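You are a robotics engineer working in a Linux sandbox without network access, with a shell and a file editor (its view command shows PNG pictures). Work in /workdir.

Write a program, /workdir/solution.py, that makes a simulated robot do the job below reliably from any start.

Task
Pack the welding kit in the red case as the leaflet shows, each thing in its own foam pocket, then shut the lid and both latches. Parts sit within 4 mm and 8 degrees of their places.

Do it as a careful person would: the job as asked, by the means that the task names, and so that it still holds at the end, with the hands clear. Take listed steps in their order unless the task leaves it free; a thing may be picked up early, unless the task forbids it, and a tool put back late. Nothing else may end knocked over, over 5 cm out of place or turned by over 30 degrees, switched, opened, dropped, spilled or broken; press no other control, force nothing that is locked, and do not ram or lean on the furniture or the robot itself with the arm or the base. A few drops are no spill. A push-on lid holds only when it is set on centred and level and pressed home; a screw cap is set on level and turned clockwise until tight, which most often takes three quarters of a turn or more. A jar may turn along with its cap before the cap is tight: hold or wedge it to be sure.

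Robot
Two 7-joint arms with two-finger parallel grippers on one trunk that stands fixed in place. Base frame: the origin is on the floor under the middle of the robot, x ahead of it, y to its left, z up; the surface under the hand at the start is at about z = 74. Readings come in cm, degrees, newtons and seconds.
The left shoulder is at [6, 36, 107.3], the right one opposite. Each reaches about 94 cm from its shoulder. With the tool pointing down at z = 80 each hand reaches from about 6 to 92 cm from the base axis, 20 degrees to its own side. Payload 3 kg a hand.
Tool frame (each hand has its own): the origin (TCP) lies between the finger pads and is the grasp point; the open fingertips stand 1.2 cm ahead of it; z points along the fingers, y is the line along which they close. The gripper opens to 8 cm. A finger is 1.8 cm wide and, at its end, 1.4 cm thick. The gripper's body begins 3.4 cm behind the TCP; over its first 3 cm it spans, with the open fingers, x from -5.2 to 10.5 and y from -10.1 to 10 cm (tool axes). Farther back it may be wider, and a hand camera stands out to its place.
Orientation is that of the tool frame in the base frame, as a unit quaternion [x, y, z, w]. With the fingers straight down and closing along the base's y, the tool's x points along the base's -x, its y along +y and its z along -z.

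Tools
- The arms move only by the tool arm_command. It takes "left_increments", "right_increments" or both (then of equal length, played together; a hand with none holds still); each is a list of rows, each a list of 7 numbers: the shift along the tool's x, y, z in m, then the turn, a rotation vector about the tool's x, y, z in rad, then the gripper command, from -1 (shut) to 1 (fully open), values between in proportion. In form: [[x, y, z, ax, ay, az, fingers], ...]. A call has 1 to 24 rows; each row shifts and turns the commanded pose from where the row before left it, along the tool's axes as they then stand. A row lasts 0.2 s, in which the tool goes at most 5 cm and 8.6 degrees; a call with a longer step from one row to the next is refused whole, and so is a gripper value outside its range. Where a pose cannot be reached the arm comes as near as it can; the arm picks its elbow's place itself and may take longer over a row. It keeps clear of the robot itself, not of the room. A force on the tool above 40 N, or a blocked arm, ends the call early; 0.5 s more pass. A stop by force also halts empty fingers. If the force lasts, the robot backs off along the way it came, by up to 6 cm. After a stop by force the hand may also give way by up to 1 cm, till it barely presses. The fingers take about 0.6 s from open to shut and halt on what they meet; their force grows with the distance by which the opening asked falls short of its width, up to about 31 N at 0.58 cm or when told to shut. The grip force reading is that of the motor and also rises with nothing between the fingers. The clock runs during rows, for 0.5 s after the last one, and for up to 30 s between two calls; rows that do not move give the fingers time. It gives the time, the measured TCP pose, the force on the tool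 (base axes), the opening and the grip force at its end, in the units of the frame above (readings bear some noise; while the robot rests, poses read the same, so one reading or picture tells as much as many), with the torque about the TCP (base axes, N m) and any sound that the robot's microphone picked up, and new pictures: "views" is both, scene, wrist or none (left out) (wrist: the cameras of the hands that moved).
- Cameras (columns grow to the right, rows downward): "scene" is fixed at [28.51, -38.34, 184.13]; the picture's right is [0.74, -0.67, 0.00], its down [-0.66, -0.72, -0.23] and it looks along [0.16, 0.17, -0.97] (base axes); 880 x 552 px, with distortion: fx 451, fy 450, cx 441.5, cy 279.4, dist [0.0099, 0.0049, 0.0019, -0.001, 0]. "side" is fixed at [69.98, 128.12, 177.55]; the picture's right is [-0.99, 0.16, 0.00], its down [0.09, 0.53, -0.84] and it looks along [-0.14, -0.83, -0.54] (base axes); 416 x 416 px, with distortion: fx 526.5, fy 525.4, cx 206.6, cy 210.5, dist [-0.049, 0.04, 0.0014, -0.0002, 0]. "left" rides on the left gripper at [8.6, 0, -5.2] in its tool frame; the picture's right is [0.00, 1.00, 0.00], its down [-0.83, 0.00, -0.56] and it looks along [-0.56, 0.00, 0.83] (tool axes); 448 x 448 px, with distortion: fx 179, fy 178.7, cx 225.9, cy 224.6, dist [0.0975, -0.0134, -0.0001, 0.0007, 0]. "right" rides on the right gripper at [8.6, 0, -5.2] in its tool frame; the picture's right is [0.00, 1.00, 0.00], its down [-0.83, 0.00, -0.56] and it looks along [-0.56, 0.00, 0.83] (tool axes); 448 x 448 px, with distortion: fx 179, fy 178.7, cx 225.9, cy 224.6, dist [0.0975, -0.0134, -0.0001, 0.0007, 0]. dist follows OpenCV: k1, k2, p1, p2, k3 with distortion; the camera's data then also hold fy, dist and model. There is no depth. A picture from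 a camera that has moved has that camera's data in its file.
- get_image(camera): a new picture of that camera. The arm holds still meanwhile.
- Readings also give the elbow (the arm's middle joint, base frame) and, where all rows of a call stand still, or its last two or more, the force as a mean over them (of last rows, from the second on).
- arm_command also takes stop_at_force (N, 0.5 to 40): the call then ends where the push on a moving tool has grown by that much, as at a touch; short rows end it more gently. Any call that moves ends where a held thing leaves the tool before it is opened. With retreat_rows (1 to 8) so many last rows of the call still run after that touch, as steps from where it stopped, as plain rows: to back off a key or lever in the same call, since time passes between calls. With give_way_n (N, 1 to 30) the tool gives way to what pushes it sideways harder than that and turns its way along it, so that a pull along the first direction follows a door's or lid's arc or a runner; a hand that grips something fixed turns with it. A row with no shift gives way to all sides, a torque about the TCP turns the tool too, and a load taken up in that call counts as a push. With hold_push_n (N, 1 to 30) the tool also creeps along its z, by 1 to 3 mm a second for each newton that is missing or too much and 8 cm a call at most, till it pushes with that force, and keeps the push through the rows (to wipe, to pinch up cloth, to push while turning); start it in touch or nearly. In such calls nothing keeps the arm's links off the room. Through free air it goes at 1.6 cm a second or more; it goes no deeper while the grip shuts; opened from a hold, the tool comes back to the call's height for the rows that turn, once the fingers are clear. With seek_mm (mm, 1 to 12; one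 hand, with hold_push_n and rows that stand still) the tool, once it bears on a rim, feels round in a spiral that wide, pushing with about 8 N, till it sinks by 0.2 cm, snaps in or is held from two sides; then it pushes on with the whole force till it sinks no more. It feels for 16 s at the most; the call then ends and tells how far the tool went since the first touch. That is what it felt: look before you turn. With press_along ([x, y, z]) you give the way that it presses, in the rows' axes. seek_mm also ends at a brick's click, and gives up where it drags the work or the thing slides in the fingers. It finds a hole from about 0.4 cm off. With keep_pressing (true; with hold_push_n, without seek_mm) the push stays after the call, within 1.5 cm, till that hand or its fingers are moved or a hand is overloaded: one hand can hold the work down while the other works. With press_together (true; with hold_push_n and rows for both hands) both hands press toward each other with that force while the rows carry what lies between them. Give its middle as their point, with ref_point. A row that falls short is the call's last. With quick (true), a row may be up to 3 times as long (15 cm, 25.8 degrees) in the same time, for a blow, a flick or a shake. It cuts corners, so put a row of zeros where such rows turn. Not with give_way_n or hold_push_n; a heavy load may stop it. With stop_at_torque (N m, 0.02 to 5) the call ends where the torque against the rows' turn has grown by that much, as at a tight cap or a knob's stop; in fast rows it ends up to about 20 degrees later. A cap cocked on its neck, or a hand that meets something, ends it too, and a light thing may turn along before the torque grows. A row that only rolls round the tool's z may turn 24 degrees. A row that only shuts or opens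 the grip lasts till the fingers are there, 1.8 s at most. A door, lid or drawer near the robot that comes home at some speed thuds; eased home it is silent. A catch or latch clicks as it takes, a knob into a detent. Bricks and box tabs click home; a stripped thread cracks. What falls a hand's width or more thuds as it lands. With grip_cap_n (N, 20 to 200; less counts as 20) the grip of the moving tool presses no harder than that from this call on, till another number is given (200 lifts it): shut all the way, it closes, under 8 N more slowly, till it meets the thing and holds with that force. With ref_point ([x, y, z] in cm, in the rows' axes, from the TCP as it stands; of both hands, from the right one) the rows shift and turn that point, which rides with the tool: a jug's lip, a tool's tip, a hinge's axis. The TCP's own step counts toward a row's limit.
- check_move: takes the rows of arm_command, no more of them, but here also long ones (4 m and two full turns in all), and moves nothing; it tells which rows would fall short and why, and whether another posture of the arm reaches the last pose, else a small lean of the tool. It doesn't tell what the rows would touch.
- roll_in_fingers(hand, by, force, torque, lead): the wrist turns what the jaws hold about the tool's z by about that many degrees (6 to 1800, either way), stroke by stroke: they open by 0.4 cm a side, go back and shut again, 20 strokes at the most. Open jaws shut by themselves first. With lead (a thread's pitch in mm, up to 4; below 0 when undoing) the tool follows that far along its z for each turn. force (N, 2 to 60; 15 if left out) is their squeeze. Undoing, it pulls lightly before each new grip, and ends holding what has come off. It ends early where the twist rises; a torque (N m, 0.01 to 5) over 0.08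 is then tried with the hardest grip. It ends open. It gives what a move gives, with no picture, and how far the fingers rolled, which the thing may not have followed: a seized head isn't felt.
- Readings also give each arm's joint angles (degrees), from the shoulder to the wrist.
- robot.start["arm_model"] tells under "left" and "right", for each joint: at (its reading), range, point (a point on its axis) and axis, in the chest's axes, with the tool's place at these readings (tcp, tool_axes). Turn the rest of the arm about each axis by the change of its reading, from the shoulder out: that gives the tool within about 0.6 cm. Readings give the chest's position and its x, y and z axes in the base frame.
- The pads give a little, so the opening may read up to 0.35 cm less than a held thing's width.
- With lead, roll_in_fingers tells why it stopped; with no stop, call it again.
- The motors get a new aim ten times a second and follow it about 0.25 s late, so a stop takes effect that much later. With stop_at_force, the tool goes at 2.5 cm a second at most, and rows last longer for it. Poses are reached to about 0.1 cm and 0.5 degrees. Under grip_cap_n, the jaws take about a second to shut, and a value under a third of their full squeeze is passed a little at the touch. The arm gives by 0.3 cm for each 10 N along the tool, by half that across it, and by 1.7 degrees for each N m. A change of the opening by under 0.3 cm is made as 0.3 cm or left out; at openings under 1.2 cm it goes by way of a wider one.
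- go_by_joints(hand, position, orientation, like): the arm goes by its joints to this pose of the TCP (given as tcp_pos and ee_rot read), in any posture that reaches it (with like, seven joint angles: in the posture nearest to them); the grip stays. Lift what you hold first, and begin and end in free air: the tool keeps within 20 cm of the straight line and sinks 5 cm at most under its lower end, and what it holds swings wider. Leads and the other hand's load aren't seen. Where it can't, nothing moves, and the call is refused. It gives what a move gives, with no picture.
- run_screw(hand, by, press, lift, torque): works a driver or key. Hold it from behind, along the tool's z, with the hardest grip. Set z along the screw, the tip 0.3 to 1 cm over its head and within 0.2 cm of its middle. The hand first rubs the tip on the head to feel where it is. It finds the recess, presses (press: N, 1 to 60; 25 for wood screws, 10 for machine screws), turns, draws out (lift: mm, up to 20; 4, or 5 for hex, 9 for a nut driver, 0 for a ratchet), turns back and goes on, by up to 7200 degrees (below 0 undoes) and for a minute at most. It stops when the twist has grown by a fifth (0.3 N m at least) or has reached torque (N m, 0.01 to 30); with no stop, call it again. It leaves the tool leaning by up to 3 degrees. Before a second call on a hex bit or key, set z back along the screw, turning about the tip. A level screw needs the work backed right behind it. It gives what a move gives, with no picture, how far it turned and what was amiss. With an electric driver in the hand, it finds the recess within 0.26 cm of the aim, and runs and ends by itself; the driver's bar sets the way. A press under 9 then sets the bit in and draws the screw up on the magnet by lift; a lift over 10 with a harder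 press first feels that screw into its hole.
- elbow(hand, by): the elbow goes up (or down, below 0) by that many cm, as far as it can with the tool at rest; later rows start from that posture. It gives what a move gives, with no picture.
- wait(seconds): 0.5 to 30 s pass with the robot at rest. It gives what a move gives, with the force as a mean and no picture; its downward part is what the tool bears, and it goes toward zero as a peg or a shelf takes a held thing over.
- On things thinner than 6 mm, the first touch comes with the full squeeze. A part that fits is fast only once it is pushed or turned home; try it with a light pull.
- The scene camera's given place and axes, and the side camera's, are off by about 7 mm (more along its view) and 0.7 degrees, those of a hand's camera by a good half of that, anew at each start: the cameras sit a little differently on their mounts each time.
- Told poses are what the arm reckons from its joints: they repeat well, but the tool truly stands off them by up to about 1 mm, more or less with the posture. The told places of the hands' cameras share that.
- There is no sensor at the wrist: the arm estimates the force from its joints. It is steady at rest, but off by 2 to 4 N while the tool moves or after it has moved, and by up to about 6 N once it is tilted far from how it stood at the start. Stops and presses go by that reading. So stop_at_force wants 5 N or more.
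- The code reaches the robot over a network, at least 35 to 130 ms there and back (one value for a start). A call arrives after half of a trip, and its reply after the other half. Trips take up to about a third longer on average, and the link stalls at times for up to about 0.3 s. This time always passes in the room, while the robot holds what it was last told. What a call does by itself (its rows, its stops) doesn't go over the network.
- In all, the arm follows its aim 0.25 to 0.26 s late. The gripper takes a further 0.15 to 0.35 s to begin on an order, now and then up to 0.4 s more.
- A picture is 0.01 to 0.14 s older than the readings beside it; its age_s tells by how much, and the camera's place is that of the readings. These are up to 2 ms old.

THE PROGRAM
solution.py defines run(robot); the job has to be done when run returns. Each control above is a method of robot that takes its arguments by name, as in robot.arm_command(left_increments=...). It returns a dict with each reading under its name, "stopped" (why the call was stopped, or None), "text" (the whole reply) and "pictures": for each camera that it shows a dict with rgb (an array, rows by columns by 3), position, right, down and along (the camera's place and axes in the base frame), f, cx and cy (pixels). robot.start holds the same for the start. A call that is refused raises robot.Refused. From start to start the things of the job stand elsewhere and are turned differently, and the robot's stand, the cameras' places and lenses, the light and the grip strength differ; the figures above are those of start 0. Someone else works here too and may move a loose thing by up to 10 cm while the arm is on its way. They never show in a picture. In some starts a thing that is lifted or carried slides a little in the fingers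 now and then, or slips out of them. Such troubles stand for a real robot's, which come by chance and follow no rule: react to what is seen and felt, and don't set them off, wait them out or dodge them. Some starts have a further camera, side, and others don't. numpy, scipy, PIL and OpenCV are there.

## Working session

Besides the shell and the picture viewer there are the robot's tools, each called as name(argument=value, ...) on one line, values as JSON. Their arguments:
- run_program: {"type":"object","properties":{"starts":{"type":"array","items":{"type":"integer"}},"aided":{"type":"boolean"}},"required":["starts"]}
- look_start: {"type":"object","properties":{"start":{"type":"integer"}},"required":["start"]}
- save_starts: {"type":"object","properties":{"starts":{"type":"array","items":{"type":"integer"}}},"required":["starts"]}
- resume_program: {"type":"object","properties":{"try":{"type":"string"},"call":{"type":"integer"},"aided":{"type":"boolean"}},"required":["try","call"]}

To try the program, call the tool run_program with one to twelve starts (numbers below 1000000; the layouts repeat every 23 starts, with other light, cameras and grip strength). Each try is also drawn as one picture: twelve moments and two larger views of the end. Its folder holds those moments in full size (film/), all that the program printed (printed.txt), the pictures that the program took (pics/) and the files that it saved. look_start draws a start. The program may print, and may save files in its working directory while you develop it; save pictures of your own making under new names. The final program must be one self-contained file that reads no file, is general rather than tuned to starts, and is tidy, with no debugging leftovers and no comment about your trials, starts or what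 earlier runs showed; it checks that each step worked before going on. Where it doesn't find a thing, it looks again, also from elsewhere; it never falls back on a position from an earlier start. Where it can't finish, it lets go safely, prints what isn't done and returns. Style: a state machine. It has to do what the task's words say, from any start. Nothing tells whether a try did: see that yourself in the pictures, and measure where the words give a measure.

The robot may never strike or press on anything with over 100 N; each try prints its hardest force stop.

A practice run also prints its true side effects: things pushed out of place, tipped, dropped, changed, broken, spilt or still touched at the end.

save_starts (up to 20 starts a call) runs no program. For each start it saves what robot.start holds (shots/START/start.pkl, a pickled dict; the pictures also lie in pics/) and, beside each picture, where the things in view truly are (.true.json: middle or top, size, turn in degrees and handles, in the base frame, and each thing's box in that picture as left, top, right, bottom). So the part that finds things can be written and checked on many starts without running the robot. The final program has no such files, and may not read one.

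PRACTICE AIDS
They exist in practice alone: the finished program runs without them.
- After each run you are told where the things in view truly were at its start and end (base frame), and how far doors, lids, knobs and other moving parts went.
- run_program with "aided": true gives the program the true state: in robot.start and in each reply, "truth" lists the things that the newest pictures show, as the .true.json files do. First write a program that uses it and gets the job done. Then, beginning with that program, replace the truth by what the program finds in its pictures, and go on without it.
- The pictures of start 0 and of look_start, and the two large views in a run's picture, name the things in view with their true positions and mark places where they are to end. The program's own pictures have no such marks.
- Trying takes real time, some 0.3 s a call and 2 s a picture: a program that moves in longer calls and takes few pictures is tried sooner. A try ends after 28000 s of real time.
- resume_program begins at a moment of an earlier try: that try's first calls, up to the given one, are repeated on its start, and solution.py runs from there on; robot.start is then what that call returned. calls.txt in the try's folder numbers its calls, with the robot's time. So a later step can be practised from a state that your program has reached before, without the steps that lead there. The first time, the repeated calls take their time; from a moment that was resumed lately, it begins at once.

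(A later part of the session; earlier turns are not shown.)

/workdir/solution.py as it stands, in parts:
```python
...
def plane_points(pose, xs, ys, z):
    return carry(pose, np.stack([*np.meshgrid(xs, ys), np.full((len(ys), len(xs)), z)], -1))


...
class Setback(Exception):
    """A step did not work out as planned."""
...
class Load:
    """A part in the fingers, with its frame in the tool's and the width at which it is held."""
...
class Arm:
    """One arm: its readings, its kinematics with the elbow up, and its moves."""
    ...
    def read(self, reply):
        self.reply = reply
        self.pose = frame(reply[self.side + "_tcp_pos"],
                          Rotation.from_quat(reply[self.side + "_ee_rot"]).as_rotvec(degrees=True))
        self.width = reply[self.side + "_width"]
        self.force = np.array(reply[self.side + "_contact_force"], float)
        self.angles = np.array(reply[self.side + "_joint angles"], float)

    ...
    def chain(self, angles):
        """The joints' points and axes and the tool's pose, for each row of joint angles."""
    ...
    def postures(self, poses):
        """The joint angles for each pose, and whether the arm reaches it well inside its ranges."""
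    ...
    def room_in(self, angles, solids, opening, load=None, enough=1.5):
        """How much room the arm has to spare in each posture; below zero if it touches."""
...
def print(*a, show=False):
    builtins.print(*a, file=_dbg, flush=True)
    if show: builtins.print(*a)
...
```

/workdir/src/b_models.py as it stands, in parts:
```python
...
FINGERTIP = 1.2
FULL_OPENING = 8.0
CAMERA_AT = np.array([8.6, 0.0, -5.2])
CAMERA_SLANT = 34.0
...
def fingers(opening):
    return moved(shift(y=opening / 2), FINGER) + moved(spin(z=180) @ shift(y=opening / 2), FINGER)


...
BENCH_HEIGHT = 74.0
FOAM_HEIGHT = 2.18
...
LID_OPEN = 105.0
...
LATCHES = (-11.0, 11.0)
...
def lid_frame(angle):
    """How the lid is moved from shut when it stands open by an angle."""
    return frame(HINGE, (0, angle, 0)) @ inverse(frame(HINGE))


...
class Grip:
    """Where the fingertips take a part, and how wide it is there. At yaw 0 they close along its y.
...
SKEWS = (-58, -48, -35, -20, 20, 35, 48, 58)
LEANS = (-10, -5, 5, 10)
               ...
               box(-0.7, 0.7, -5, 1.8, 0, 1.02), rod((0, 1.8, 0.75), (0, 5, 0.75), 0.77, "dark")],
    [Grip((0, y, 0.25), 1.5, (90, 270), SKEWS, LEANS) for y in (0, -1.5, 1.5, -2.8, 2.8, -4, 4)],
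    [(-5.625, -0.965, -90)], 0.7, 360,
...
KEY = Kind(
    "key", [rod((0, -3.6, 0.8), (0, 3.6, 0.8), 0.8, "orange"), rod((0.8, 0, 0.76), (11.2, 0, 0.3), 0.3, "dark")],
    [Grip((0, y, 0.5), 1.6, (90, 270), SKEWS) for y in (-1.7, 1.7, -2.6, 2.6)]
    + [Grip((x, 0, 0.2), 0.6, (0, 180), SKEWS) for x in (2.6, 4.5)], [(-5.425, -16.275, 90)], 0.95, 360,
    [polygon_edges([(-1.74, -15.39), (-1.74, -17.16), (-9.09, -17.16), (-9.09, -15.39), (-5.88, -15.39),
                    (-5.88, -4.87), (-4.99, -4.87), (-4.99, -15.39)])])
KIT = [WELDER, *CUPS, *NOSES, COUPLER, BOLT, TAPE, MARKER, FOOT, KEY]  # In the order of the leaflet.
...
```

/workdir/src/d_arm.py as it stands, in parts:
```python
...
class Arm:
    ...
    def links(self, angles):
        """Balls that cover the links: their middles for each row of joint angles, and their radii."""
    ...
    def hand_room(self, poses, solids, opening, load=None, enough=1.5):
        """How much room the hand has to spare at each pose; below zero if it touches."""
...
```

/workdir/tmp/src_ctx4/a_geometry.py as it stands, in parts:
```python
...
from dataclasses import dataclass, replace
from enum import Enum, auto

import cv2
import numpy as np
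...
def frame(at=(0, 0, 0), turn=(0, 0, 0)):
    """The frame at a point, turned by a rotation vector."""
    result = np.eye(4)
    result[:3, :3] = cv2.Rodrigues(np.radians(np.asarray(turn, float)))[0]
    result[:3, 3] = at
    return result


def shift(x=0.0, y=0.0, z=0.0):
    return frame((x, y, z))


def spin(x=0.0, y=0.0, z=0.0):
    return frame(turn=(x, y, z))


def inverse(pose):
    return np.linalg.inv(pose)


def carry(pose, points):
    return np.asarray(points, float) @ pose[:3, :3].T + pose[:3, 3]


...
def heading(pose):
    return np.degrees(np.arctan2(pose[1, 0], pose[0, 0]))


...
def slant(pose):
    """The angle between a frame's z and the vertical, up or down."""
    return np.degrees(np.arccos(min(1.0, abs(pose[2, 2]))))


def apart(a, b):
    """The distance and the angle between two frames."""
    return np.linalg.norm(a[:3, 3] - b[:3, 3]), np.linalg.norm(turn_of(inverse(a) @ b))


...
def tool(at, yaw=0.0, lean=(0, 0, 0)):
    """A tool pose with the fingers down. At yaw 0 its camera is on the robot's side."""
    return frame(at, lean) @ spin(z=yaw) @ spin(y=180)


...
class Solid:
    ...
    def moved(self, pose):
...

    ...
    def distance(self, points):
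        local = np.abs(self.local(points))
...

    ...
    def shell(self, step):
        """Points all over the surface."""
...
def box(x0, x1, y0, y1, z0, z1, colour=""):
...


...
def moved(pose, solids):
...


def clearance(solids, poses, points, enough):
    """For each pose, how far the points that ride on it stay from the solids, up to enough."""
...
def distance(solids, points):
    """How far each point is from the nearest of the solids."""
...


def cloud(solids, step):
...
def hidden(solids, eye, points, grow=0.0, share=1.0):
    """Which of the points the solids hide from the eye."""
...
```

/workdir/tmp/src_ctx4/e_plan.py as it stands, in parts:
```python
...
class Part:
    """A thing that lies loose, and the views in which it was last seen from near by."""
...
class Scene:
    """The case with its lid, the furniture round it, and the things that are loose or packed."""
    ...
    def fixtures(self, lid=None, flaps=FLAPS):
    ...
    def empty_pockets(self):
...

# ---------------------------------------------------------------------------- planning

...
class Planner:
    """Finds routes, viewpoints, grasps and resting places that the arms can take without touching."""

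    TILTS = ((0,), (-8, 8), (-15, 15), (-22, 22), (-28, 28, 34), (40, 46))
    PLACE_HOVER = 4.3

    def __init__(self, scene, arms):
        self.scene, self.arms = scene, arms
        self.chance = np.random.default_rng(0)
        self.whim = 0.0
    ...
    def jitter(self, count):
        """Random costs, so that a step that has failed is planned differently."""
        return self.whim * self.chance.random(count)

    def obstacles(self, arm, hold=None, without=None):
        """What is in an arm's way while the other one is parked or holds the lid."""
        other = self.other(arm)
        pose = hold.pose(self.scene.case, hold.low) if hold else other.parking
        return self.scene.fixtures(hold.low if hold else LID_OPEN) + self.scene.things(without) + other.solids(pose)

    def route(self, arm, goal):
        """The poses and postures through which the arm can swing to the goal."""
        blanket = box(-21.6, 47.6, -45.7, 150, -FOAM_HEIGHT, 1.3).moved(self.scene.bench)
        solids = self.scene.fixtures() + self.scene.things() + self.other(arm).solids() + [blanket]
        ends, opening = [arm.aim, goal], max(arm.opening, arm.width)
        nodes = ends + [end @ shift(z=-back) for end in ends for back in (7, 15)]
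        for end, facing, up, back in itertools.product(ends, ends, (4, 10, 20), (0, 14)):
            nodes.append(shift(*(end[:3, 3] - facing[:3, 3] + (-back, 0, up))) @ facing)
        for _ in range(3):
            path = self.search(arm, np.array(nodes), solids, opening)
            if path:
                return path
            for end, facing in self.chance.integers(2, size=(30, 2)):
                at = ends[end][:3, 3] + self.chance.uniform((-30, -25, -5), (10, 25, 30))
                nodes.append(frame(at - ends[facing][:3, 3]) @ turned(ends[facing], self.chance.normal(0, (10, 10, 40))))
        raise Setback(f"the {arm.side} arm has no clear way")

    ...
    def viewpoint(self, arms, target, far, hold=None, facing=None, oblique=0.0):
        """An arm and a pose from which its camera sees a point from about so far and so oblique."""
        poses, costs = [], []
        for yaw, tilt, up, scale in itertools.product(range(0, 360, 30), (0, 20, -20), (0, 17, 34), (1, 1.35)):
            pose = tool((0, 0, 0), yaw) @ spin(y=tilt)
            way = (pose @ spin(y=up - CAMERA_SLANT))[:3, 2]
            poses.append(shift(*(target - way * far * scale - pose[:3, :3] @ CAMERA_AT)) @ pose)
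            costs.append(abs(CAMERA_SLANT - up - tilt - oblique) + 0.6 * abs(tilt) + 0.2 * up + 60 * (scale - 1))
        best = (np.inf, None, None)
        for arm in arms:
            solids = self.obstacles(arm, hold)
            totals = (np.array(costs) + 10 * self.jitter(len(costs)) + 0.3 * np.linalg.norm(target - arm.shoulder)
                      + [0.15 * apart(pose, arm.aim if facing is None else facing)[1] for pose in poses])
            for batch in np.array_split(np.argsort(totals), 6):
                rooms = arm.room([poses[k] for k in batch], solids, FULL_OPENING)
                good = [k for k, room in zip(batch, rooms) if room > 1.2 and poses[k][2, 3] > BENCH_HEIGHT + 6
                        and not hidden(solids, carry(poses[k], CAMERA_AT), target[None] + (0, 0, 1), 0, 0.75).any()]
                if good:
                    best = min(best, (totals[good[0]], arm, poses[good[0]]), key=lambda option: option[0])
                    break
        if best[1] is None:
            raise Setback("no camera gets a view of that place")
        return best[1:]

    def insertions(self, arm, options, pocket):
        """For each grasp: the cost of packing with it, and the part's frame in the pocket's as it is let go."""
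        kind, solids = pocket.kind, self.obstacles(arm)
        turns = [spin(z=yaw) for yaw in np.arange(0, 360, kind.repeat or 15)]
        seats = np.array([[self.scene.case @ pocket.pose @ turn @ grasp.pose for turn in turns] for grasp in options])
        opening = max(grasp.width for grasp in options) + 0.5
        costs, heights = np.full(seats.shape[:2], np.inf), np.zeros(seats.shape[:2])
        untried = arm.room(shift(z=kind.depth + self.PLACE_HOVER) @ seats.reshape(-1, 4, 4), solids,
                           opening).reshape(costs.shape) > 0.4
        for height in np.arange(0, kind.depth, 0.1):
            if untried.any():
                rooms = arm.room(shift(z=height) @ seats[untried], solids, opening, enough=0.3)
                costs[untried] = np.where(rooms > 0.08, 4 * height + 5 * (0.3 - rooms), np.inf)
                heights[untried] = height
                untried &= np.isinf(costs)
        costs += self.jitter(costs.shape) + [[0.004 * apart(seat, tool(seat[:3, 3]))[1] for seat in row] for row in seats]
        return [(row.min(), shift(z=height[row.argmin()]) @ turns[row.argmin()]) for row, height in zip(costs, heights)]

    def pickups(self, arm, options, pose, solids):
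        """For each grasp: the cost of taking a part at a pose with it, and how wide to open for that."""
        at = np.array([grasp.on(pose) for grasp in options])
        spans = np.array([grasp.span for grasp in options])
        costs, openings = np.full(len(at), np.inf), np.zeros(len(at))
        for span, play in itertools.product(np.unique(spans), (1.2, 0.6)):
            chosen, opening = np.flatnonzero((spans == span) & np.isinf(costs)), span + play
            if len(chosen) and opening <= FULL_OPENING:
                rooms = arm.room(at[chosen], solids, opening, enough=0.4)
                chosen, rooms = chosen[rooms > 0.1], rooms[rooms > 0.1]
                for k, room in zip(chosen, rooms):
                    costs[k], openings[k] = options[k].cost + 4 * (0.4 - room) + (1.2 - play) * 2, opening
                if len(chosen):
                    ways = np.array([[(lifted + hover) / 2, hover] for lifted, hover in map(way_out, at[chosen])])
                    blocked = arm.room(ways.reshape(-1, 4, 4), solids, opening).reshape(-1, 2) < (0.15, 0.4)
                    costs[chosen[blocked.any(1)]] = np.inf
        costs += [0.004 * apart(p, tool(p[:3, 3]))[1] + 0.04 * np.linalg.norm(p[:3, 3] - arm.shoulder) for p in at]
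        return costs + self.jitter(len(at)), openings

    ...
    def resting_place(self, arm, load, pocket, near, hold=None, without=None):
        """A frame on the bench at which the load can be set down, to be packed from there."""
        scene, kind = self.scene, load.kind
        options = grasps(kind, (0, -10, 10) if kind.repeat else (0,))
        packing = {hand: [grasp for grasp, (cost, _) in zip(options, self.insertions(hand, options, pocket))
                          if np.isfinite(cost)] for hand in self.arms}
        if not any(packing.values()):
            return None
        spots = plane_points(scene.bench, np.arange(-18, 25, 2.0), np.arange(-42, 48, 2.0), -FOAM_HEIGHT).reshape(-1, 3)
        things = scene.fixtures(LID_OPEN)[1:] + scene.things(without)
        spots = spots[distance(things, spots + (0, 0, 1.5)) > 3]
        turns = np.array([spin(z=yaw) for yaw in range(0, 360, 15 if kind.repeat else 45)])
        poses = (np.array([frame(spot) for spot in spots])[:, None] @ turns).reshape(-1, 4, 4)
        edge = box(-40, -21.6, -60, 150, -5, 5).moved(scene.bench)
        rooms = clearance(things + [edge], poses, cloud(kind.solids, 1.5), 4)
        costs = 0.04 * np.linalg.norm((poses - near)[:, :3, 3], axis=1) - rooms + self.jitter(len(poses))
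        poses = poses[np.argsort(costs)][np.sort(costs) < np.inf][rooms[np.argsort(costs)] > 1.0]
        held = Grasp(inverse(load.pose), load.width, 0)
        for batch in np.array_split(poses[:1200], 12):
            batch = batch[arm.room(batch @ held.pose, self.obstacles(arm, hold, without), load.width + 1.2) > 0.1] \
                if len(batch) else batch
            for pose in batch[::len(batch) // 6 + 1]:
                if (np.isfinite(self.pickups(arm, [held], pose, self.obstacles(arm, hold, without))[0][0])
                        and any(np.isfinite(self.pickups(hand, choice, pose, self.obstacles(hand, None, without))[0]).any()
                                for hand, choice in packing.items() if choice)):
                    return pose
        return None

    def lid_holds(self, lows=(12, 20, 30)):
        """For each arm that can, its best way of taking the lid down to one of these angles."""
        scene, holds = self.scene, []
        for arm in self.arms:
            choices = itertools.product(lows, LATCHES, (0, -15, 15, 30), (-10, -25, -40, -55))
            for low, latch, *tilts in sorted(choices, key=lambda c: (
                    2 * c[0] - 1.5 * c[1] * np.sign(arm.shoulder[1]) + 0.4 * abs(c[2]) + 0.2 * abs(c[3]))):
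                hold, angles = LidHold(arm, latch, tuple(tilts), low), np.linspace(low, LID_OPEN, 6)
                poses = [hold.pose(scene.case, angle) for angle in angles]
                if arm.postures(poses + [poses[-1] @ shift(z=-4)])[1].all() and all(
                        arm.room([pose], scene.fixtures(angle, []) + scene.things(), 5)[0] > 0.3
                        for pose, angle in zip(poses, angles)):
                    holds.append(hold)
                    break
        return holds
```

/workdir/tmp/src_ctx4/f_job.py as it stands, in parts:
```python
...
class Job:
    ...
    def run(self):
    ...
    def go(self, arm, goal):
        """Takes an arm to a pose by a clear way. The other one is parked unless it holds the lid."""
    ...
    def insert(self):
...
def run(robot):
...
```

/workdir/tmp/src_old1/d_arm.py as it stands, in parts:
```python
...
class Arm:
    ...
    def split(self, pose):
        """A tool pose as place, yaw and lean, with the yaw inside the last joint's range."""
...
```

```bash
cd /workdir; python3 - <<'E'
p='src/b_models.py'; s=open(p).read()
s=s.replace('Grip((0, y, 0.25), 1.5, (90, 270), SKEWS, LEANS)','Grip((0, y, 0.45), 1.5, (90, 270), SKEWS, LEANS)')
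open(p,'w').write(s)
p='src/a_geometry.py'; s=open(p).read()
s=s.replace('from enum import Enum, auto\n','from enum import Enum, auto\nfrom functools import lru_cache\n')
open(p,'w').write(s)
s=open('src/e_plan.py').read()
i=s.index('# ---------------------------------------------------------------------------- planning')
open('src/e_scene.py','w').write(s[:i].rstrip('\n')+'\n')
E
git -C /workdir status >/dev/null 2>&1; rm src/e_plan.py; mv src/f_job.py src/g_job.py
cat > src/f_plan.py <<'E'


# ---------------------------------------------------------------------------- planning

TILTS = (0, -8, 8, -15, 15, -22, 22, -28, 28, 34, 40, 46, 52)


@dataclass(eq=False)
class Grasp:
    """The tool's frame in a part's, before the fingers close and after. A plain one is fit for packing."""
    before: np.ndarray
    after: np.ndarray
    width: float
    span: float
    cost: float = 0.0
    lift: float = 0.5
    plain: bool = True

    def way(self, pose):
        """The poses by which the tool leaves a part at a pose: from the grasp up, then back along itself."""
        at = pose @ self.before
        lifted = shift(z=self.lift) @ at
        return [at, lifted, lifted @ shift(z=4.5 / at[2, 2])]


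@lru_cache(None)
def grasps(kind):
    """All the ways to take a part of this kind, the best first."""
    pad = np.array([(x, 0, z) for x in np.linspace(-0.9, 0.9, 19) for z in np.linspace(-1.2, FINGERTIP, 25)])
    result = []
    for grip, tilt in itertools.product(kind.grips, TILTS):
        tilted = tool((0, 0, 0)) @ spin(y=tilt)
        x, _, z = carry(tilted, pad).T
        sunk = x[z < z.min() + min(1.3, kind.height - grip.at[2])]
        tilted = shift(-(sunk.min() + sunk.max()) / 2, 0, -z.min()) @ tilted
        for skew, lean in [(0, 0)] + [(skew, 0) for skew in grip.skews] + [(0, lean) for lean in grip.leans]:
            span = (grip.width + np.ptp(sunk) * abs(np.sin(np.radians(skew)))) / np.cos(np.radians(skew))
            rise = max(0.0, (span / 2 + 2) * abs(np.sin(np.radians(lean))) + 0.2 - grip.at[2])
            cost = 0.08 * abs(tilt) + 0.08 * abs(skew) + 0.3 * abs(lean) + 0.4 * np.hypot(*grip.at[:2])
            for yaw in grip.yaws if span + 0.6 < FULL_OPENING else ():
                before, after = (frame(np.add(grip.at, (0, 0, rise)), (0, 0, yaw + off)) @ spin(x=lean) @ tilted
                                 for off in (skew, 0))
                if not skew or distance(kind.solids, carry(before, cloud(fingers(span + 0.6), 0.5))).min() > 0.05:
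                    result.append(Grasp(before, after, grip.width, span, cost, 1.6 if skew else 0.5,
                                        abs(tilt) <= 15 and not skew and not lean))
    return sorted(result, key=lambda grasp: grasp.cost)


def plain_grasps(kind):
    return [grasp for grasp in grasps(kind) if grasp.plain]


def held(load):
    """The grasp in which a load is."""
    return Grasp(inverse(load.pose), inverse(load.pose), load.width, load.width)


@dataclass
class LidHold:
    """An arm holds the lid by a latch's lip, with a tilt that changes from low to open."""
    arm: Arm
    latch: float
    tilts: tuple
    low: float

    def pose(self, case, angle):
        at = carry(lid_frame(angle), (-16.5, self.latch, 2.4))
        return case @ tool(at) @ spin(y=np.interp(angle, (self.low, LID_OPEN), self.tilts))

    def arc(self, case, start, end, step=2.5):
        return [self.pose(case, angle) for angle in np.linspace(start, end, int(abs(end - start) / step) + 2)]


@dataclass
class Pick:
    """A planned pick. With a pull, the shut fingers only press on the part and draw it that far."""
    arm: Arm
    part: Part
    grasp: Grasp
    opening: float
    hold: LidHold = None
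    direct: bool = False
    pull: np.ndarray = None


class Router:
    """Finds the postures through which an arm can swing, as it is now, without touching."""

    LEVERS = np.array([1.1, 1.1, 0.9, 0.8, 0.35, 0.35, 0.18])
    WANTED = 0.9

    def __init__(self, arm, solids, chance):
        self.arm, self.solids, self.chance = arm, solids, chance

    def room(self, angles, enough=1.2):
        arm = self.arm
        return arm.room_in(np.array(angles), self.solids, max(arm.opening, arm.width), arm.load, enough)

    def lengths(self, a, b):
        return np.linalg.norm((a - b) * self.LEVERS, axis=-1)

    def route(self, goal):
        """The stops on the way to the goal, as poses and postures."""
        arm, ends = self.arm, [self.arm.aim, goal]
        nodes = [goal] + [end @ shift(z=-back) for end in ends for back in (7, 15)]
        for end, facing, up, back in itertools.product(ends, ends, (4, 10, 20), (0, 14)):
            nodes.append(shift(*(end[:3, 3] - facing[:3, 3] + (-back, 0, up))) @ facing)
        angles, reachable = arm.postures(nodes)
        vias = angles[1:][reachable[1:] & (self.room(angles[1:]) > 0.5)]
        ends = [arm.angles, angles[0]]
        path = reachable[0] and (self.shortest(np.vstack([ends, vias]), 25) or self.explore(ends))
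        if not path:
            raise Setback(f"the {arm.side} arm has no clear way")
        stops = np.vstack([np.linspace(a, b, 2 + int(self.lengths(a, b) / 45))[1:] for a, b in zip(path, path[1:])])
        return list(zip([*arm.chain(stops)[2][:-1], goal], stops))

    def shortest(self, nodes, tries, clear=()):
        """The shortest clear path from the first node to the second; legs are checked as they are needed."""
        rooms, lengths, clear = self.room(nodes), self.lengths(nodes[:, None], nodes), set(clear)
        costs = lengths + 4
        for _ in range(tries):
            before, path = dijkstra(costs, indices=1, return_predecessors=True)[1], [0]
            if before[0] < 0:
                break
            while path[-1] != 1:
                path.append(before[path[-1]])
            for a, b in set(zip(path, path[1:])) - clear:
                leg = np.linspace(nodes[a], nodes[b], 3 + int(lengths[a, b] / 1.2))
                if self.room(leg).min() < min(self.WANTED, rooms[a] - 0.15, rooms[b] - 0.15):
                    costs[a, b] = costs[b, a] = 0
                    break
                clear.add((a, b))
            else:
                return list(nodes[path])
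        return None

    def explore(self, ends):
        """Grows a tree of short clear legs from each end until the two meet."""
        trees = [[([end], room)] for end, room in zip(ends, self.room(ends, 6))]
        for turn in range(240):
            tree, other = trees[turn % 2], trees[1 - turn % 2]
            heads, goals = (np.array([chain[-1] for chain, _ in t]) for t in (tree, other))
            rooms, gaps = np.array([room for _, room in tree]), self.lengths(heads[:, None], goals)
            roomy = np.argsort(self.chance.normal(0, 1.5, len(tree)) - rooms)[:4]
            near = np.argsort(gaps.min(1) - 4 * rooms + self.chance.normal(0, 8, len(tree)))[:4]
            sources = np.r_[near, np.resize(np.r_[roomy, near], 16)]
            steps = self.chance.normal(0, 1, (len(sources), 7)) * self.chance.uniform(1, 6, (len(sources), 1))
            steps = steps * (1, 1, 0.4, 1, 0.6, 1, 1) / self.LEVERS
            steps[:len(near)] = goals[gaps[near].argmin(1)] - heads[near]
            steps *= np.minimum(1, 12 / (self.lengths(steps, 0) + 1e-9))[:, None]
            rays = heads[sources, None] + np.linspace(0.125, 1, 8)[:, None] * steps[:, None]
            found = self.room(rays.reshape(-1, 7), 6).reshape(-1, 8)
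            good = ((found > np.minimum(self.WANTED, rooms[sources] - 0.02)[:, None])
                    & (np.abs(rays - self.arm.limits.mean(1)) < np.ptp(self.arm.limits, axis=1) / 2 + 3).all(-1))
            for k, (source, count) in enumerate(zip(sources, good.cumprod(1).sum(1))):
                if k < len(near) and count == 8 and gaps[source].min() < 12:
                    path = (tree[source][0] + other[gaps[source].argmin()][0][::-1])[::1 - 2 * (turn % 2)]
                    order = [0, *range(2, len(path)), 1]
                    nodes = np.array([path[0], path[-1], *path[1:-1]])
                    return self.shortest(nodes, 150, zip(order, order[1:])) or path
                if count > 1:
                    tree.append((tree[source][0] + [rays[k, count - 1]], found[k, count - 1]))
        return None


class Planner:
    """Finds routes, viewpoints, grasps and resting places that the arms can take without touching."""

    PLACE_HOVER = 4.3
    RELEASE = 0.4

    def __init__(self, scene, arms):
        self.scene, self.arms = scene, arms
        self.chance = np.random.default_rng(0)
        self.whim = 0.0

    def other(self, arm):
        return self.arms[arm is self.arms[0]]

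    def jitter(self, count):
        """Random costs, so that a step that has failed is planned differently."""
        return self.whim * self.chance.random(count)

    def obstacles(self, arm, hold=None, without=None):
        """What is in an arm's way while the other one is parked or holds the lid."""
        other = self.other(arm)
        pose = hold.pose(self.scene.case, hold.low) if hold else other.parking
        return self.scene.fixtures(hold.low if hold else None) + self.scene.things(without) + other.solids(pose)

    def route(self, arm, goal):
        """A way that also stays above any small thing that has not been seen yet."""
        blanket = box(-21.6, 47.6, -45.7, 150, -FOAM_HEIGHT, 1.3).moved(self.scene.bench)
        solids = self.scene.fixtures() + self.scene.things() + self.other(arm).solids() + [blanket]
        return Router(arm, solids, self.chance).route(goal)

    def viewpoint(self, arms, target, far, hold=None, facing=None, oblique=0.0):
        """An arm and a pose from which its camera sees a point from about so far and so oblique."""
        poses, costs = [], []
        for yaw, tilt, up, scale in itertools.product(range(0, 360, 30), (0, 20, -20), (0, 17, 34), (1, 1.35, 1.8)):
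            pose = tool((0, 0, 0), yaw) @ spin(y=tilt)
            way = (pose @ spin(y=up - CAMERA_SLANT))[:3, 2]
            poses.append(shift(*(target - way * far * scale - pose[:3, :3] @ CAMERA_AT)) @ pose)
            costs.append(abs(CAMERA_SLANT - up - tilt - oblique) + 0.6 * abs(tilt) + 0.2 * up + 60 * (scale - 1))
        best = (np.inf, None, None)
        for arm in arms:
            solids = self.obstacles(arm, hold)
            totals = (np.array(costs) + 10 * self.jitter(len(costs)) + 0.3 * np.linalg.norm(target - arm.shoulder)
                      + [0.15 * apart(pose, arm.aim if facing is None else facing)[1] for pose in poses])
            for batch in np.array_split(np.argsort(totals), 9):
                rooms = arm.room([poses[k] for k in batch], solids, FULL_OPENING)
                good = [k for k, room in zip(batch, rooms) if room > 1.2 and poses[k][2, 3] > BENCH_HEIGHT + 6
                        and not hidden(solids, carry(poses[k], CAMERA_AT), target[None] + (0, 0, 1), 0, 0.75).any()]
                if good:
                    best = min(best, (totals[good[0]], arm, poses[good[0]]), key=lambda option: option[0])
                    break
        if best[1] is None:
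            raise Setback("no camera gets a view of that place")
        return best[1:]

    def insertions(self, arm, options, pocket, margin=0.1):
        """For each grasp: the cost of packing with it, and the part's frame in the pocket's as it is let go."""
        kind = pocket.kind
        solids = self.scene.fixtures(LID_OPEN) + self.scene.things() + self.other(arm).solids(self.other(arm).parking)
        turns = [spin(z=yaw) for yaw in np.arange(0, 360, kind.repeat or 15)]
        seats = np.array([[self.scene.case @ pocket.pose @ turn @ grasp.after for turn in turns] for grasp in options])
        seats, same = np.unique(np.round(seats.reshape(-1, 4, 4), 6) + 0.0, axis=0, return_inverse=True)
        openings = np.zeros(len(seats))
        openings[same.ravel()] = np.repeat([grasp.width + self.RELEASE for grasp in options], len(turns))
        costs, heights = np.full(len(seats), np.inf), np.zeros(len(seats))
        untried = arm.room(shift(z=kind.depth + self.PLACE_HOVER) @ seats, solids, openings) > margin + 0.4
        for height in np.arange(0, kind.depth - margin - 0.1, 0.1):
            if untried.any():
                rooms = arm.room(shift(z=height) @ seats[untried], solids, openings[untried], enough=0.3)
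                costs[untried] = np.where(rooms > margin / 2, 4 * height + 5 * (0.3 - rooms), np.inf)
                heights[untried] = height
                untried &= np.isinf(costs)
        costs += self.jitter(len(seats)) + [0.004 * apart(seat, tool(seat[:3, 3]))[1] for seat in seats]
        return [(costs[row].min(), shift(z=heights[row][costs[row].argmin()]) @ turns[costs[row].argmin()])
                for row in same.reshape(len(options), -1)]

    def pickups(self, arm, kind, options, pose, solids):
        """For each grasp: the cost of taking a part at a pose with it, and how wide to open for that."""
        ways = np.array([grasp.way(pose) for grasp in options])
        ways = np.concatenate([ways, (ways[:, 1:2] + ways[:, 2:]) / 2], 1)
        spans = np.array([grasp.span for grasp in options])
        costs, openings = np.full(len(ways), np.inf), np.zeros(len(ways))
        body = kind.shell[kind.shell[:, 2] > 0.4]
        free = min(0.2, clearance(solids, pose[None], body, 1)[0] - 0.05)
        for play in (1.2, 0.6):
            chosen = np.flatnonzero(np.isinf(costs) & (spans + play <= FULL_OPENING))
            least = np.full(len(ways), 0.4)
            for stage, extra in enumerate((0, 0, 0.4, 0)):
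                rooms = arm.room(ways[chosen, stage], solids, spans[chosen] + play, enough=0.4 + extra) - extra
                carried = ways[chosen, stage] @ np.reshape([inverse(options[k].after) for k in chosen], (-1, 4, 4))
                least[chosen] = np.minimum(least[chosen], rooms)
                chosen = chosen[(rooms > 0.1) & (clearance(solids, carried, body, 1) > free)]
            costs[chosen] = [options[k].cost + 8 * (0.4 - least[k]) + 2 * (1.2 - play) for k in chosen]
            openings[chosen] = spans[chosen] + play
        for k in np.flatnonzero(np.isfinite(costs)):
            at = ways[k, 0]
            costs[k] += 0.004 * apart(at, tool(at[:3, 3]))[1] + 0.04 * np.linalg.norm(at[:3, 3] - arm.shoulder)
        return costs + self.jitter(len(ways)), openings

    def picks(self, part, options, holds):
        """The ways to take a part with these grasps while the lid is held so, each with its cost."""
        result = []
        for hold in holds:
            for arm in [self.other(hold.arm)] if hold else self.arms:
                costs, openings = self.pickups(arm, part.kind, options, part.pose, self.obstacles(arm, hold, part))
                result += [(costs[k], Pick(arm, part, options[k], openings[k], hold))
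                           for k in np.flatnonzero(np.isfinite(costs))]
        return sorted(result, key=lambda way: way[0])

    def direct_pick(self, part, pocket, holds):
        """The best pick after which the part can go straight into its pocket."""
        ways, totals = self.picks(part, plain_grasps(part.kind), holds), []
        for arm in self.arms:
            own = [(cost, pick) for cost, pick in ways if pick.arm is arm]
            if own:
                packings = self.insertions(arm, [pick.grasp for _, pick in own], pocket)
                totals += [(cost + more, pick) for (cost, pick), (more, _) in zip(own, packings) if np.isfinite(more)]
        return replace(min(totals, key=lambda way: way[0])[1], direct=True) if totals else None

    def pick(self, part, pocket, hold=None):
        """The best way to get a part: straight into its pocket if that can be, else by a resting place."""
        pick = self.direct_pick(part, pocket, [hold])
        if pick:
            return pick
        holds = [None] + [hold if hold and hold.arm is other.arm else other for other in self.lid_holds()]
        ways = self.picks(part, grasps(part.kind), holds)
        ways.sort(key=lambda way: way[0] + 3 * (way[1].hold is not hold))
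        for _, pick in ways[:6]:
            load = Load(part.kind, inverse(pick.grasp.after), pick.grasp.width)
            if self.resting_place(pick.arm, load, pocket, part.pose, pick.hold, part) is not None:
                return pick
        return None

    def resting_place(self, arm, load, pocket, near, hold=None, without=None):
        """A frame on the bench at which the load can be set down, to be packed from there."""
        scene, kind, options = self.scene, load.kind, plain_grasps(load.kind)
        packing = {hand: [grasp for grasp, (cost, _) in zip(options, self.insertions(hand, options, pocket, 0.12))
                          if np.isfinite(cost)] for hand in self.arms}
        spots = plane_points(scene.bench, np.arange(-18, 25, 2.0), np.arange(-42, 48, 2.0), -FOAM_HEIGHT).reshape(-1, 3)
        things = scene.fixtures(LID_OPEN)[1:] + scene.things(without)
        spots = spots[distance(things, spots + (0, 0, 1.5)) > 3]
        turns = np.array([spin(z=yaw) for yaw in range(0, 360, 15 if kind.repeat else 45)])
        poses = (np.array([frame(spot) for spot in spots]).reshape(-1, 1, 4, 4) @ turns).reshape(-1, 4, 4)
        bounds = moved(scene.bench, [box(-40, -20.6, -60, 150, -5, 5), box(10, 48, -27, 27, -5, 5)])
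        rooms = clearance(things + bounds, poses, cloud(kind.solids, 1.5), 4)
        costs = 0.04 * np.linalg.norm((poses - near)[:, :3, 3], axis=1) - rooms + self.jitter(len(poses))
        poses = poses[[k for k in np.argsort(costs) if rooms[k] > 1.0]]
        now, later = self.obstacles(arm, hold, without), scene.fixtures(LID_OPEN) + scene.things(without)
        for first in range(0, len(poses), 200):
            batch = poses[first:first + 200]
            batch = batch[arm.room(batch @ inverse(load.pose), now, load.width + 1.2) > 0.1]
            for pose in batch[::len(batch) // 5 + 1]:
                if (np.isfinite(self.pickups(arm, kind, [held(load)], pose, now)[0][0])
                        and any(np.isfinite(self.pickups(hand, kind, choice, pose, later)[0]).sum() > 1
                                for hand, choice in packing.items() if choice)):
                    return pose
        return None

    def lid_holds(self, lows=(12, 20, 30)):
        """For each arm that can, its best way of taking the lid down to one of these angles."""
        scene, holds = self.scene, []
        for arm in self.arms:
            choices = itertools.product(lows, LATCHES, (0, -15, 15, 30), (-10, -25, -40, -55))
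            others = scene.things() + self.other(arm).solids(self.other(arm).parking)
            for low, latch, *tilts in sorted(choices, key=lambda c: (
                    2 * c[0] - 1.5 * c[1] * np.sign(arm.shoulder[1]) + 0.4 * abs(c[2]) + 0.2 * abs(c[3]))):
                hold, angles = LidHold(arm, latch, tuple(tilts), low), np.linspace(low, LID_OPEN, 6)
                poses = [hold.pose(scene.case, angle) for angle in angles]
                if arm.postures(poses + [poses[-1] @ shift(z=-4)])[1].all() and all(
                        arm.room(pose, scene.fixtures(angle, []) + others, 5)[0] > 0.3
                        for pose, angle in zip(poses, angles)):
                    holds.append(hold)
                    break
        return holds
E
cat > build.sh <<'E'
#!/bin/bash
cd /workdir && cat src/[a-g]_*.py "$@" > solution.py
E
./build.sh
cat > tmp/feas.py <<'E'
import sys; sys.path.insert(0,'/workdir/tmp')
from show import *
import time
np.set_printoptions(suppress=True,precision=1)
L=pickle.load(open('/workdir/tmp/layouts.pkl','rb'))
KEYS={1:(18.3,-32.2,65),2:(20.7,-17,-76),3:(19.6,-26.6,-73),4:(18.8,-25,-73),5:(18.3,-25,-81),6:(28,-15,-146),8:(21,-32,11),9:(21.8,-16.3,-25),11:(19,-14,-89),12:(19,-8,10),13:(20,-28,0),16:(18,-30,-54),17:(24,-28,-10),18:(22,-22,16),19:(19,-34,28),20:(13.4,-26.3,-90),22:(24,-32,8)}
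class R: pass
def kind_of(n):
    for k in S.KIT:
        if k.name in n: return k
def setup(k,seed=0):
    r=R(); r.start=pickle.load(open(f'/workdir/shots/{k}/start.pkl','rb')); arms=[S.Arm(r,'right'),S.Arm(r,'left')]
    c=L[k]['case']; sc=S.Scene(S.frame((c[0,3],c[1,3],76.18),(0,0,S.heading(c))))
    for t in L[k]['things']:
        kd=kind_of(t['name'])
        if kd is not S.KEY: sc.loose.append(S.Part(kd,S.frame((*t['centre'][:2],74),(0,0,t['yaw']))))
    rng=np.random.default_rng(k+seed)
    while True:
        u,v,y=KEYS[k] if k in KEYS and not seed else (rng.uniform(15,32),rng.uniform(-22,10),rng.uniform(-180,180))
        p=sc.case@S.frame((u,v,-2.18),(0,0,y))
        if k in KEYS and not seed or S.distance(sc.fixtures()[1:]+sc.things(),S.carry(p,S.KEY.shell)).min()>1.5: break
    sc.loose.append(S.Part(S.KEY,p))
    return sc,arms,S.Planner(sc,arms)
def yaw(p): return np.degrees(np.arctan2(-p[0,1]-p[1,0],p[1,1]-p[0,0]))*-1
if __name__=='__main__':
  for k in map(int,sys.argv[1:]):
    sc,arms,pl=setup(k); t0=time.time()
    out=[f"L{k} "+' '.join(f"{h.arm.side[0]}{h.latch:.0f}/{h.low}" for h in pl.lid_holds())]
    for pocket in S.POCKETS:
        ps=[p for p in sc.loose if p.kind is pocket.kind]
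        if not ps: continue
        for p in ps:
            t=time.time(); pk=pl.pick(p,pocket)
            if pk: break
        uv=S.carry(S.inverse(sc.case),p.pose[:3,3])
        nm=''.join(w[:3] for w in p.kind.name.split()[:2])
        if pk is None: out.append(f"!!{nm}({uv[0]:.0f},{uv[1]:.0f},{S.heading(p.pose):.0f})")
        elif not pk.direct:
            g=pk.grasp; sk=S.apart(g.before,g.after)[1]
            out.append(f"{nm}({uv[0]:.0f},{uv[1]:.0f}){pk.arm.side[0]}"+('L' if pk.hold else '')+f"t{S.slant(g.after):.0f}"+(f's{sk:.0f}' if sk>1 else '')+(' PULL' if pk.pull is not None else ''))
        sc.loose.remove(p); sc.packed[pocket]=pocket.pose
    print(' '.join(out),round(time.time()-t0),flush=True)
E
sed -i 's/| sed.*//' tmp/allfeas.sh; bash tmp/allfeas.sh
```

```text
L0 r-11/20 l11/12 !!tapmea(-16,-24,-111) stafoo(16,16)rLt8s48 key(26,-13)rLt8 229
L1 r-11/12 l11/12 !!medcup(24,11,89) !!tapmea(-10,-24,-81) stafoo(26,-9)rLt52s48 201
L12 r-11/12 l11/12 medcup(19,12)lLt0 !!tapmea(-18,-16,-111) key(19,-8)rLt8 194
L13 r-11/20 l11/12 !!smacup(29,18,-20) larnos(29,29)lt28 cou(20,22)rLt0 !!tapmea(-5,-26,-101) mar(25,-15)rLt28s48 stafoo(27,0)rLt22s58 key(20,-28)rLt0 234
```

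```bash
cd /workdir/tmp; cat > why.py <<'E'
from feas import *
def why(arm,pose,solids,opening,case):
    an,ok=arm.postures([pose])
    if not ok[0]:
        bad=[f"j{i+1}={a:.0f}" for i,a in enumerate(an[0]) if not arm.limits[i,0]<=a<=arm.limits[i,1]]; return 'reach '+' '.join(bad)
    m,r=arm.links(an); res=[]
    for s in solids:
        d=s.distance(m[0])-r-arm.ELBOW_PLAY; res.append((d.min(),f'link{d.argmin()}',s))
        for nm,(p,pad) in zip(('fing','palm','cam','wrist'),[(S.cloud(S.fingers(opening),.5),0)]+arm.BODY): res.append((s.distance(S.carry(pose,p)).min()-pad,nm,s))
    d,nm,s=min(res,key=lambda x:x[0]); return f"{d:.1f} {nm}/{S.carry(S.inverse(case),s.pose[:3,3]).round().astype(int)}"
def prep(k,name,at,seed=0):
    sc,arms,pl=setup(k,seed)
    p=min([p for p in sc.loose if name in p.kind.name],key=lambda p:np.linalg.norm(S.carry(S.inverse(sc.case),p.pose[:3,3])[:2]-at))
    sc.loose=[q for q in sc.loose if S.KIT.index(q.kind)>=S.KIT.index(p.kind)]
    for po in S.POCKETS:
        if S.KIT.index(po.kind)<S.KIT.index(p.kind): sc.packed[po]=po.pose
    return sc,arms,pl,p
def go(k,name,at,n=3):
    sc,arms,pl,p=prep(k,name,at)
    print('L',k,name,S.carry(S.inverse(sc.case),p.pose[:3,3]),round(S.heading(p.pose)))
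    for hold in pl.lid_holds():
        arm=pl.other(hold.arm); so=pl.obstacles(arm,hold,p); G=S.grasps(p.kind); W=np.array([g.way(p.pose) for g in G]); op=np.array([g.span+.6 for g in G])
        r=arm.hand_room(W[:,0],so,op); o=np.argsort(-r)[:n]; r2=arm.room(W[:,0],so,op); o=list(o[:1])+list(np.argsort(-r2)[:n])
        for i in o: print('  ',arm.side,f"y{yaw(W[i,0]):.0f} t{S.slant(W[i,0]):.0f}",' | '.join(why(arm,w,so,op[i],sc.case) for w in W[i]))
if __name__=='__main__':
    sc,arms,pl,p=prep(12,'tape',(0,0)); po=sc.empty_pockets()[0]; G=S.plain_grasps(p.kind); so=pl.obstacles(arms[0])
    print([round(c,1) for c,_ in pl.insertions(arms[0],G,po)])
    for g in G[:4]: print(why(arms[0],S.shift(z=.9)@sc.case@po.pose@g.after,so,5.3,sc.case))
    print(pl.pickups(arms[0],p.kind,G,p.pose,pl.obstacles(arms[0],None,p))[0])
    go(1,'medium cup',(24,11)); go(13,'small cup',(29,18))
    import cProfile,pstats
    sc,arms,pl,p=prep(12,'small cup',(0,0)); cProfile.run('pl.pick(p,sc.empty_pockets()[0])','prof'); pstats.Stats('prof').sort_stats('cumtime').print_stats(12)
E
OMP_NUM_THREADS=1 python3 why.py | cut -c1-170 | grep -v "^$"
```

```text
[np.float64(inf), np.float64(inf), np.float64(inf), np.float64(inf), np.float64(inf), np.float64(inf), np.float64(inf), np.float64(inf), np.float64(inf), np.float64(inf),
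0.0 fing/[ 6 -9  0]
-0.3 cam/[19  0 12]
-0.5 palm/[19  0 12]
-0.5 palm/[19  0 12]
[inf inf inf inf inf inf inf inf inf inf inf inf inf inf inf inf inf inf
 inf inf]
L 1 medium cup [23.8 11.1 -2.2] 89
   left y-179 t15 reach j2=93 j4=7 | reach j2=93 j4=6 | reach 
   left y-164 t28 1.2 link1/[1 0 7] | 1.7 link1/[1 0 7] | -0.8 cam/[37  0 17]
   left y-149 t28 1.0 wrist/[37  0 17] | 0.9 wrist/[37  0 17] | -0.8 cam/[37  0 17]
   left y-179 t28 1.0 link1/[1 0 7] | 1.4 link1/[1 0 7] | -0.8 cam/[37  0 17]
   right y-179 t15 -0.6 link8/[-27  13  29] | -0.4 link8/[-27  13  29] | 0.1 cam/[37  0 17]
   right y151 t28 1.8 link8/[-27  13  29] | 2.0 link8/[-27  13  29] | reach j7=-199
   right y151 t22 1.2 link8/[-27  13  29] | 1.4 link8/[-27  13  29] | -0.4 cam/[37  0 17]
   right y151 t15 0.5 link8/[-27  13  29] | 0.7 link8/[-27  13  29] | -0.4 palm/[37  0 17]
L 13 small cup [28.8 17.9 -2.2] -20
   left y155 t46 -2.3 link1/[2 0 8] | -1.8 link1/[2 0 8] | -1.1 cam/[37  0 17]
   left y155 t34 0.3 palm/[37 25  8] | 0.3 palm/[37 25  8] | -2.1 cam/[38 -1 29]
   left y170 t52 -0.3 palm/[37 25  8] | -0.3 palm/[37 25  8] | 0.2 cam/[37  0 17]
   left y125 t40 reach j2=109 j4=5 | reach j2=108 j4=6 | reach j2=105 j4=8
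   right y155 t46 -3.5 link1/[1 0 7] | -3.0 link1/[1 0 7] | reach j6=-27
   right y140 t40 0.7 link0/[1 0 7] | 0.6 cam/[38 -1 29] | -1.8 cam/[38 -1 29]
   right y155 t34 -0.2 link8/[-16  11  27] | 0.2 link8/[-16  11  27] | -2.1 cam/[38 -1 29]
   right y170 t52 reach j6=-31 | reach j6=-31 | reach j6=-36
Sun Dec 27 18:41:13 2026    prof
         953323 function calls in 2.816 seconds
   Ordered by: cumulative time
   List reduced from 208 to 12 due to restriction <12>
   ncalls  tottime  percall  cumtime  percall filename:lineno(function)
        1    0.000    0.000    2.816    2.816 {built-in method builtins.exec}
        1    0.000    0.000    2.816    2.816 <string>:1(<module>)
        1    0.000    0.000    2.816    2.816 /workdir/solution.py:1206(pick)
        1    0.001    0.001    2.816    2.816 /workdir/solution.py:1196(direct_pick)
       41    0.002    0.000    2.604    0.064 /workdir/solution.py:777(room)
      223    0.237    0.001    1.878    0.008 /workdir/solution.py:192(clearance)
    28711    0.431    0.000    1.877    0.000 /workdir/solution.py:113(distance)
        2    0.021    0.011    1.829    0.914 /workdir/solution.py:1142(insertions)
       41    0.005    0.000    1.827    0.045 /workdir/solution.py:755(hand_room)
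    87805    1.039    0.000    1.039    0.000 {method 'reduce' of 'numpy.ufunc' objects}
        1    0.000    0.000    0.986    0.986 /workdir/solution.py:1186(picks)
        2    0.003    0.002    0.969    0.484 /workdir/solution.py:1163(pickups)
```

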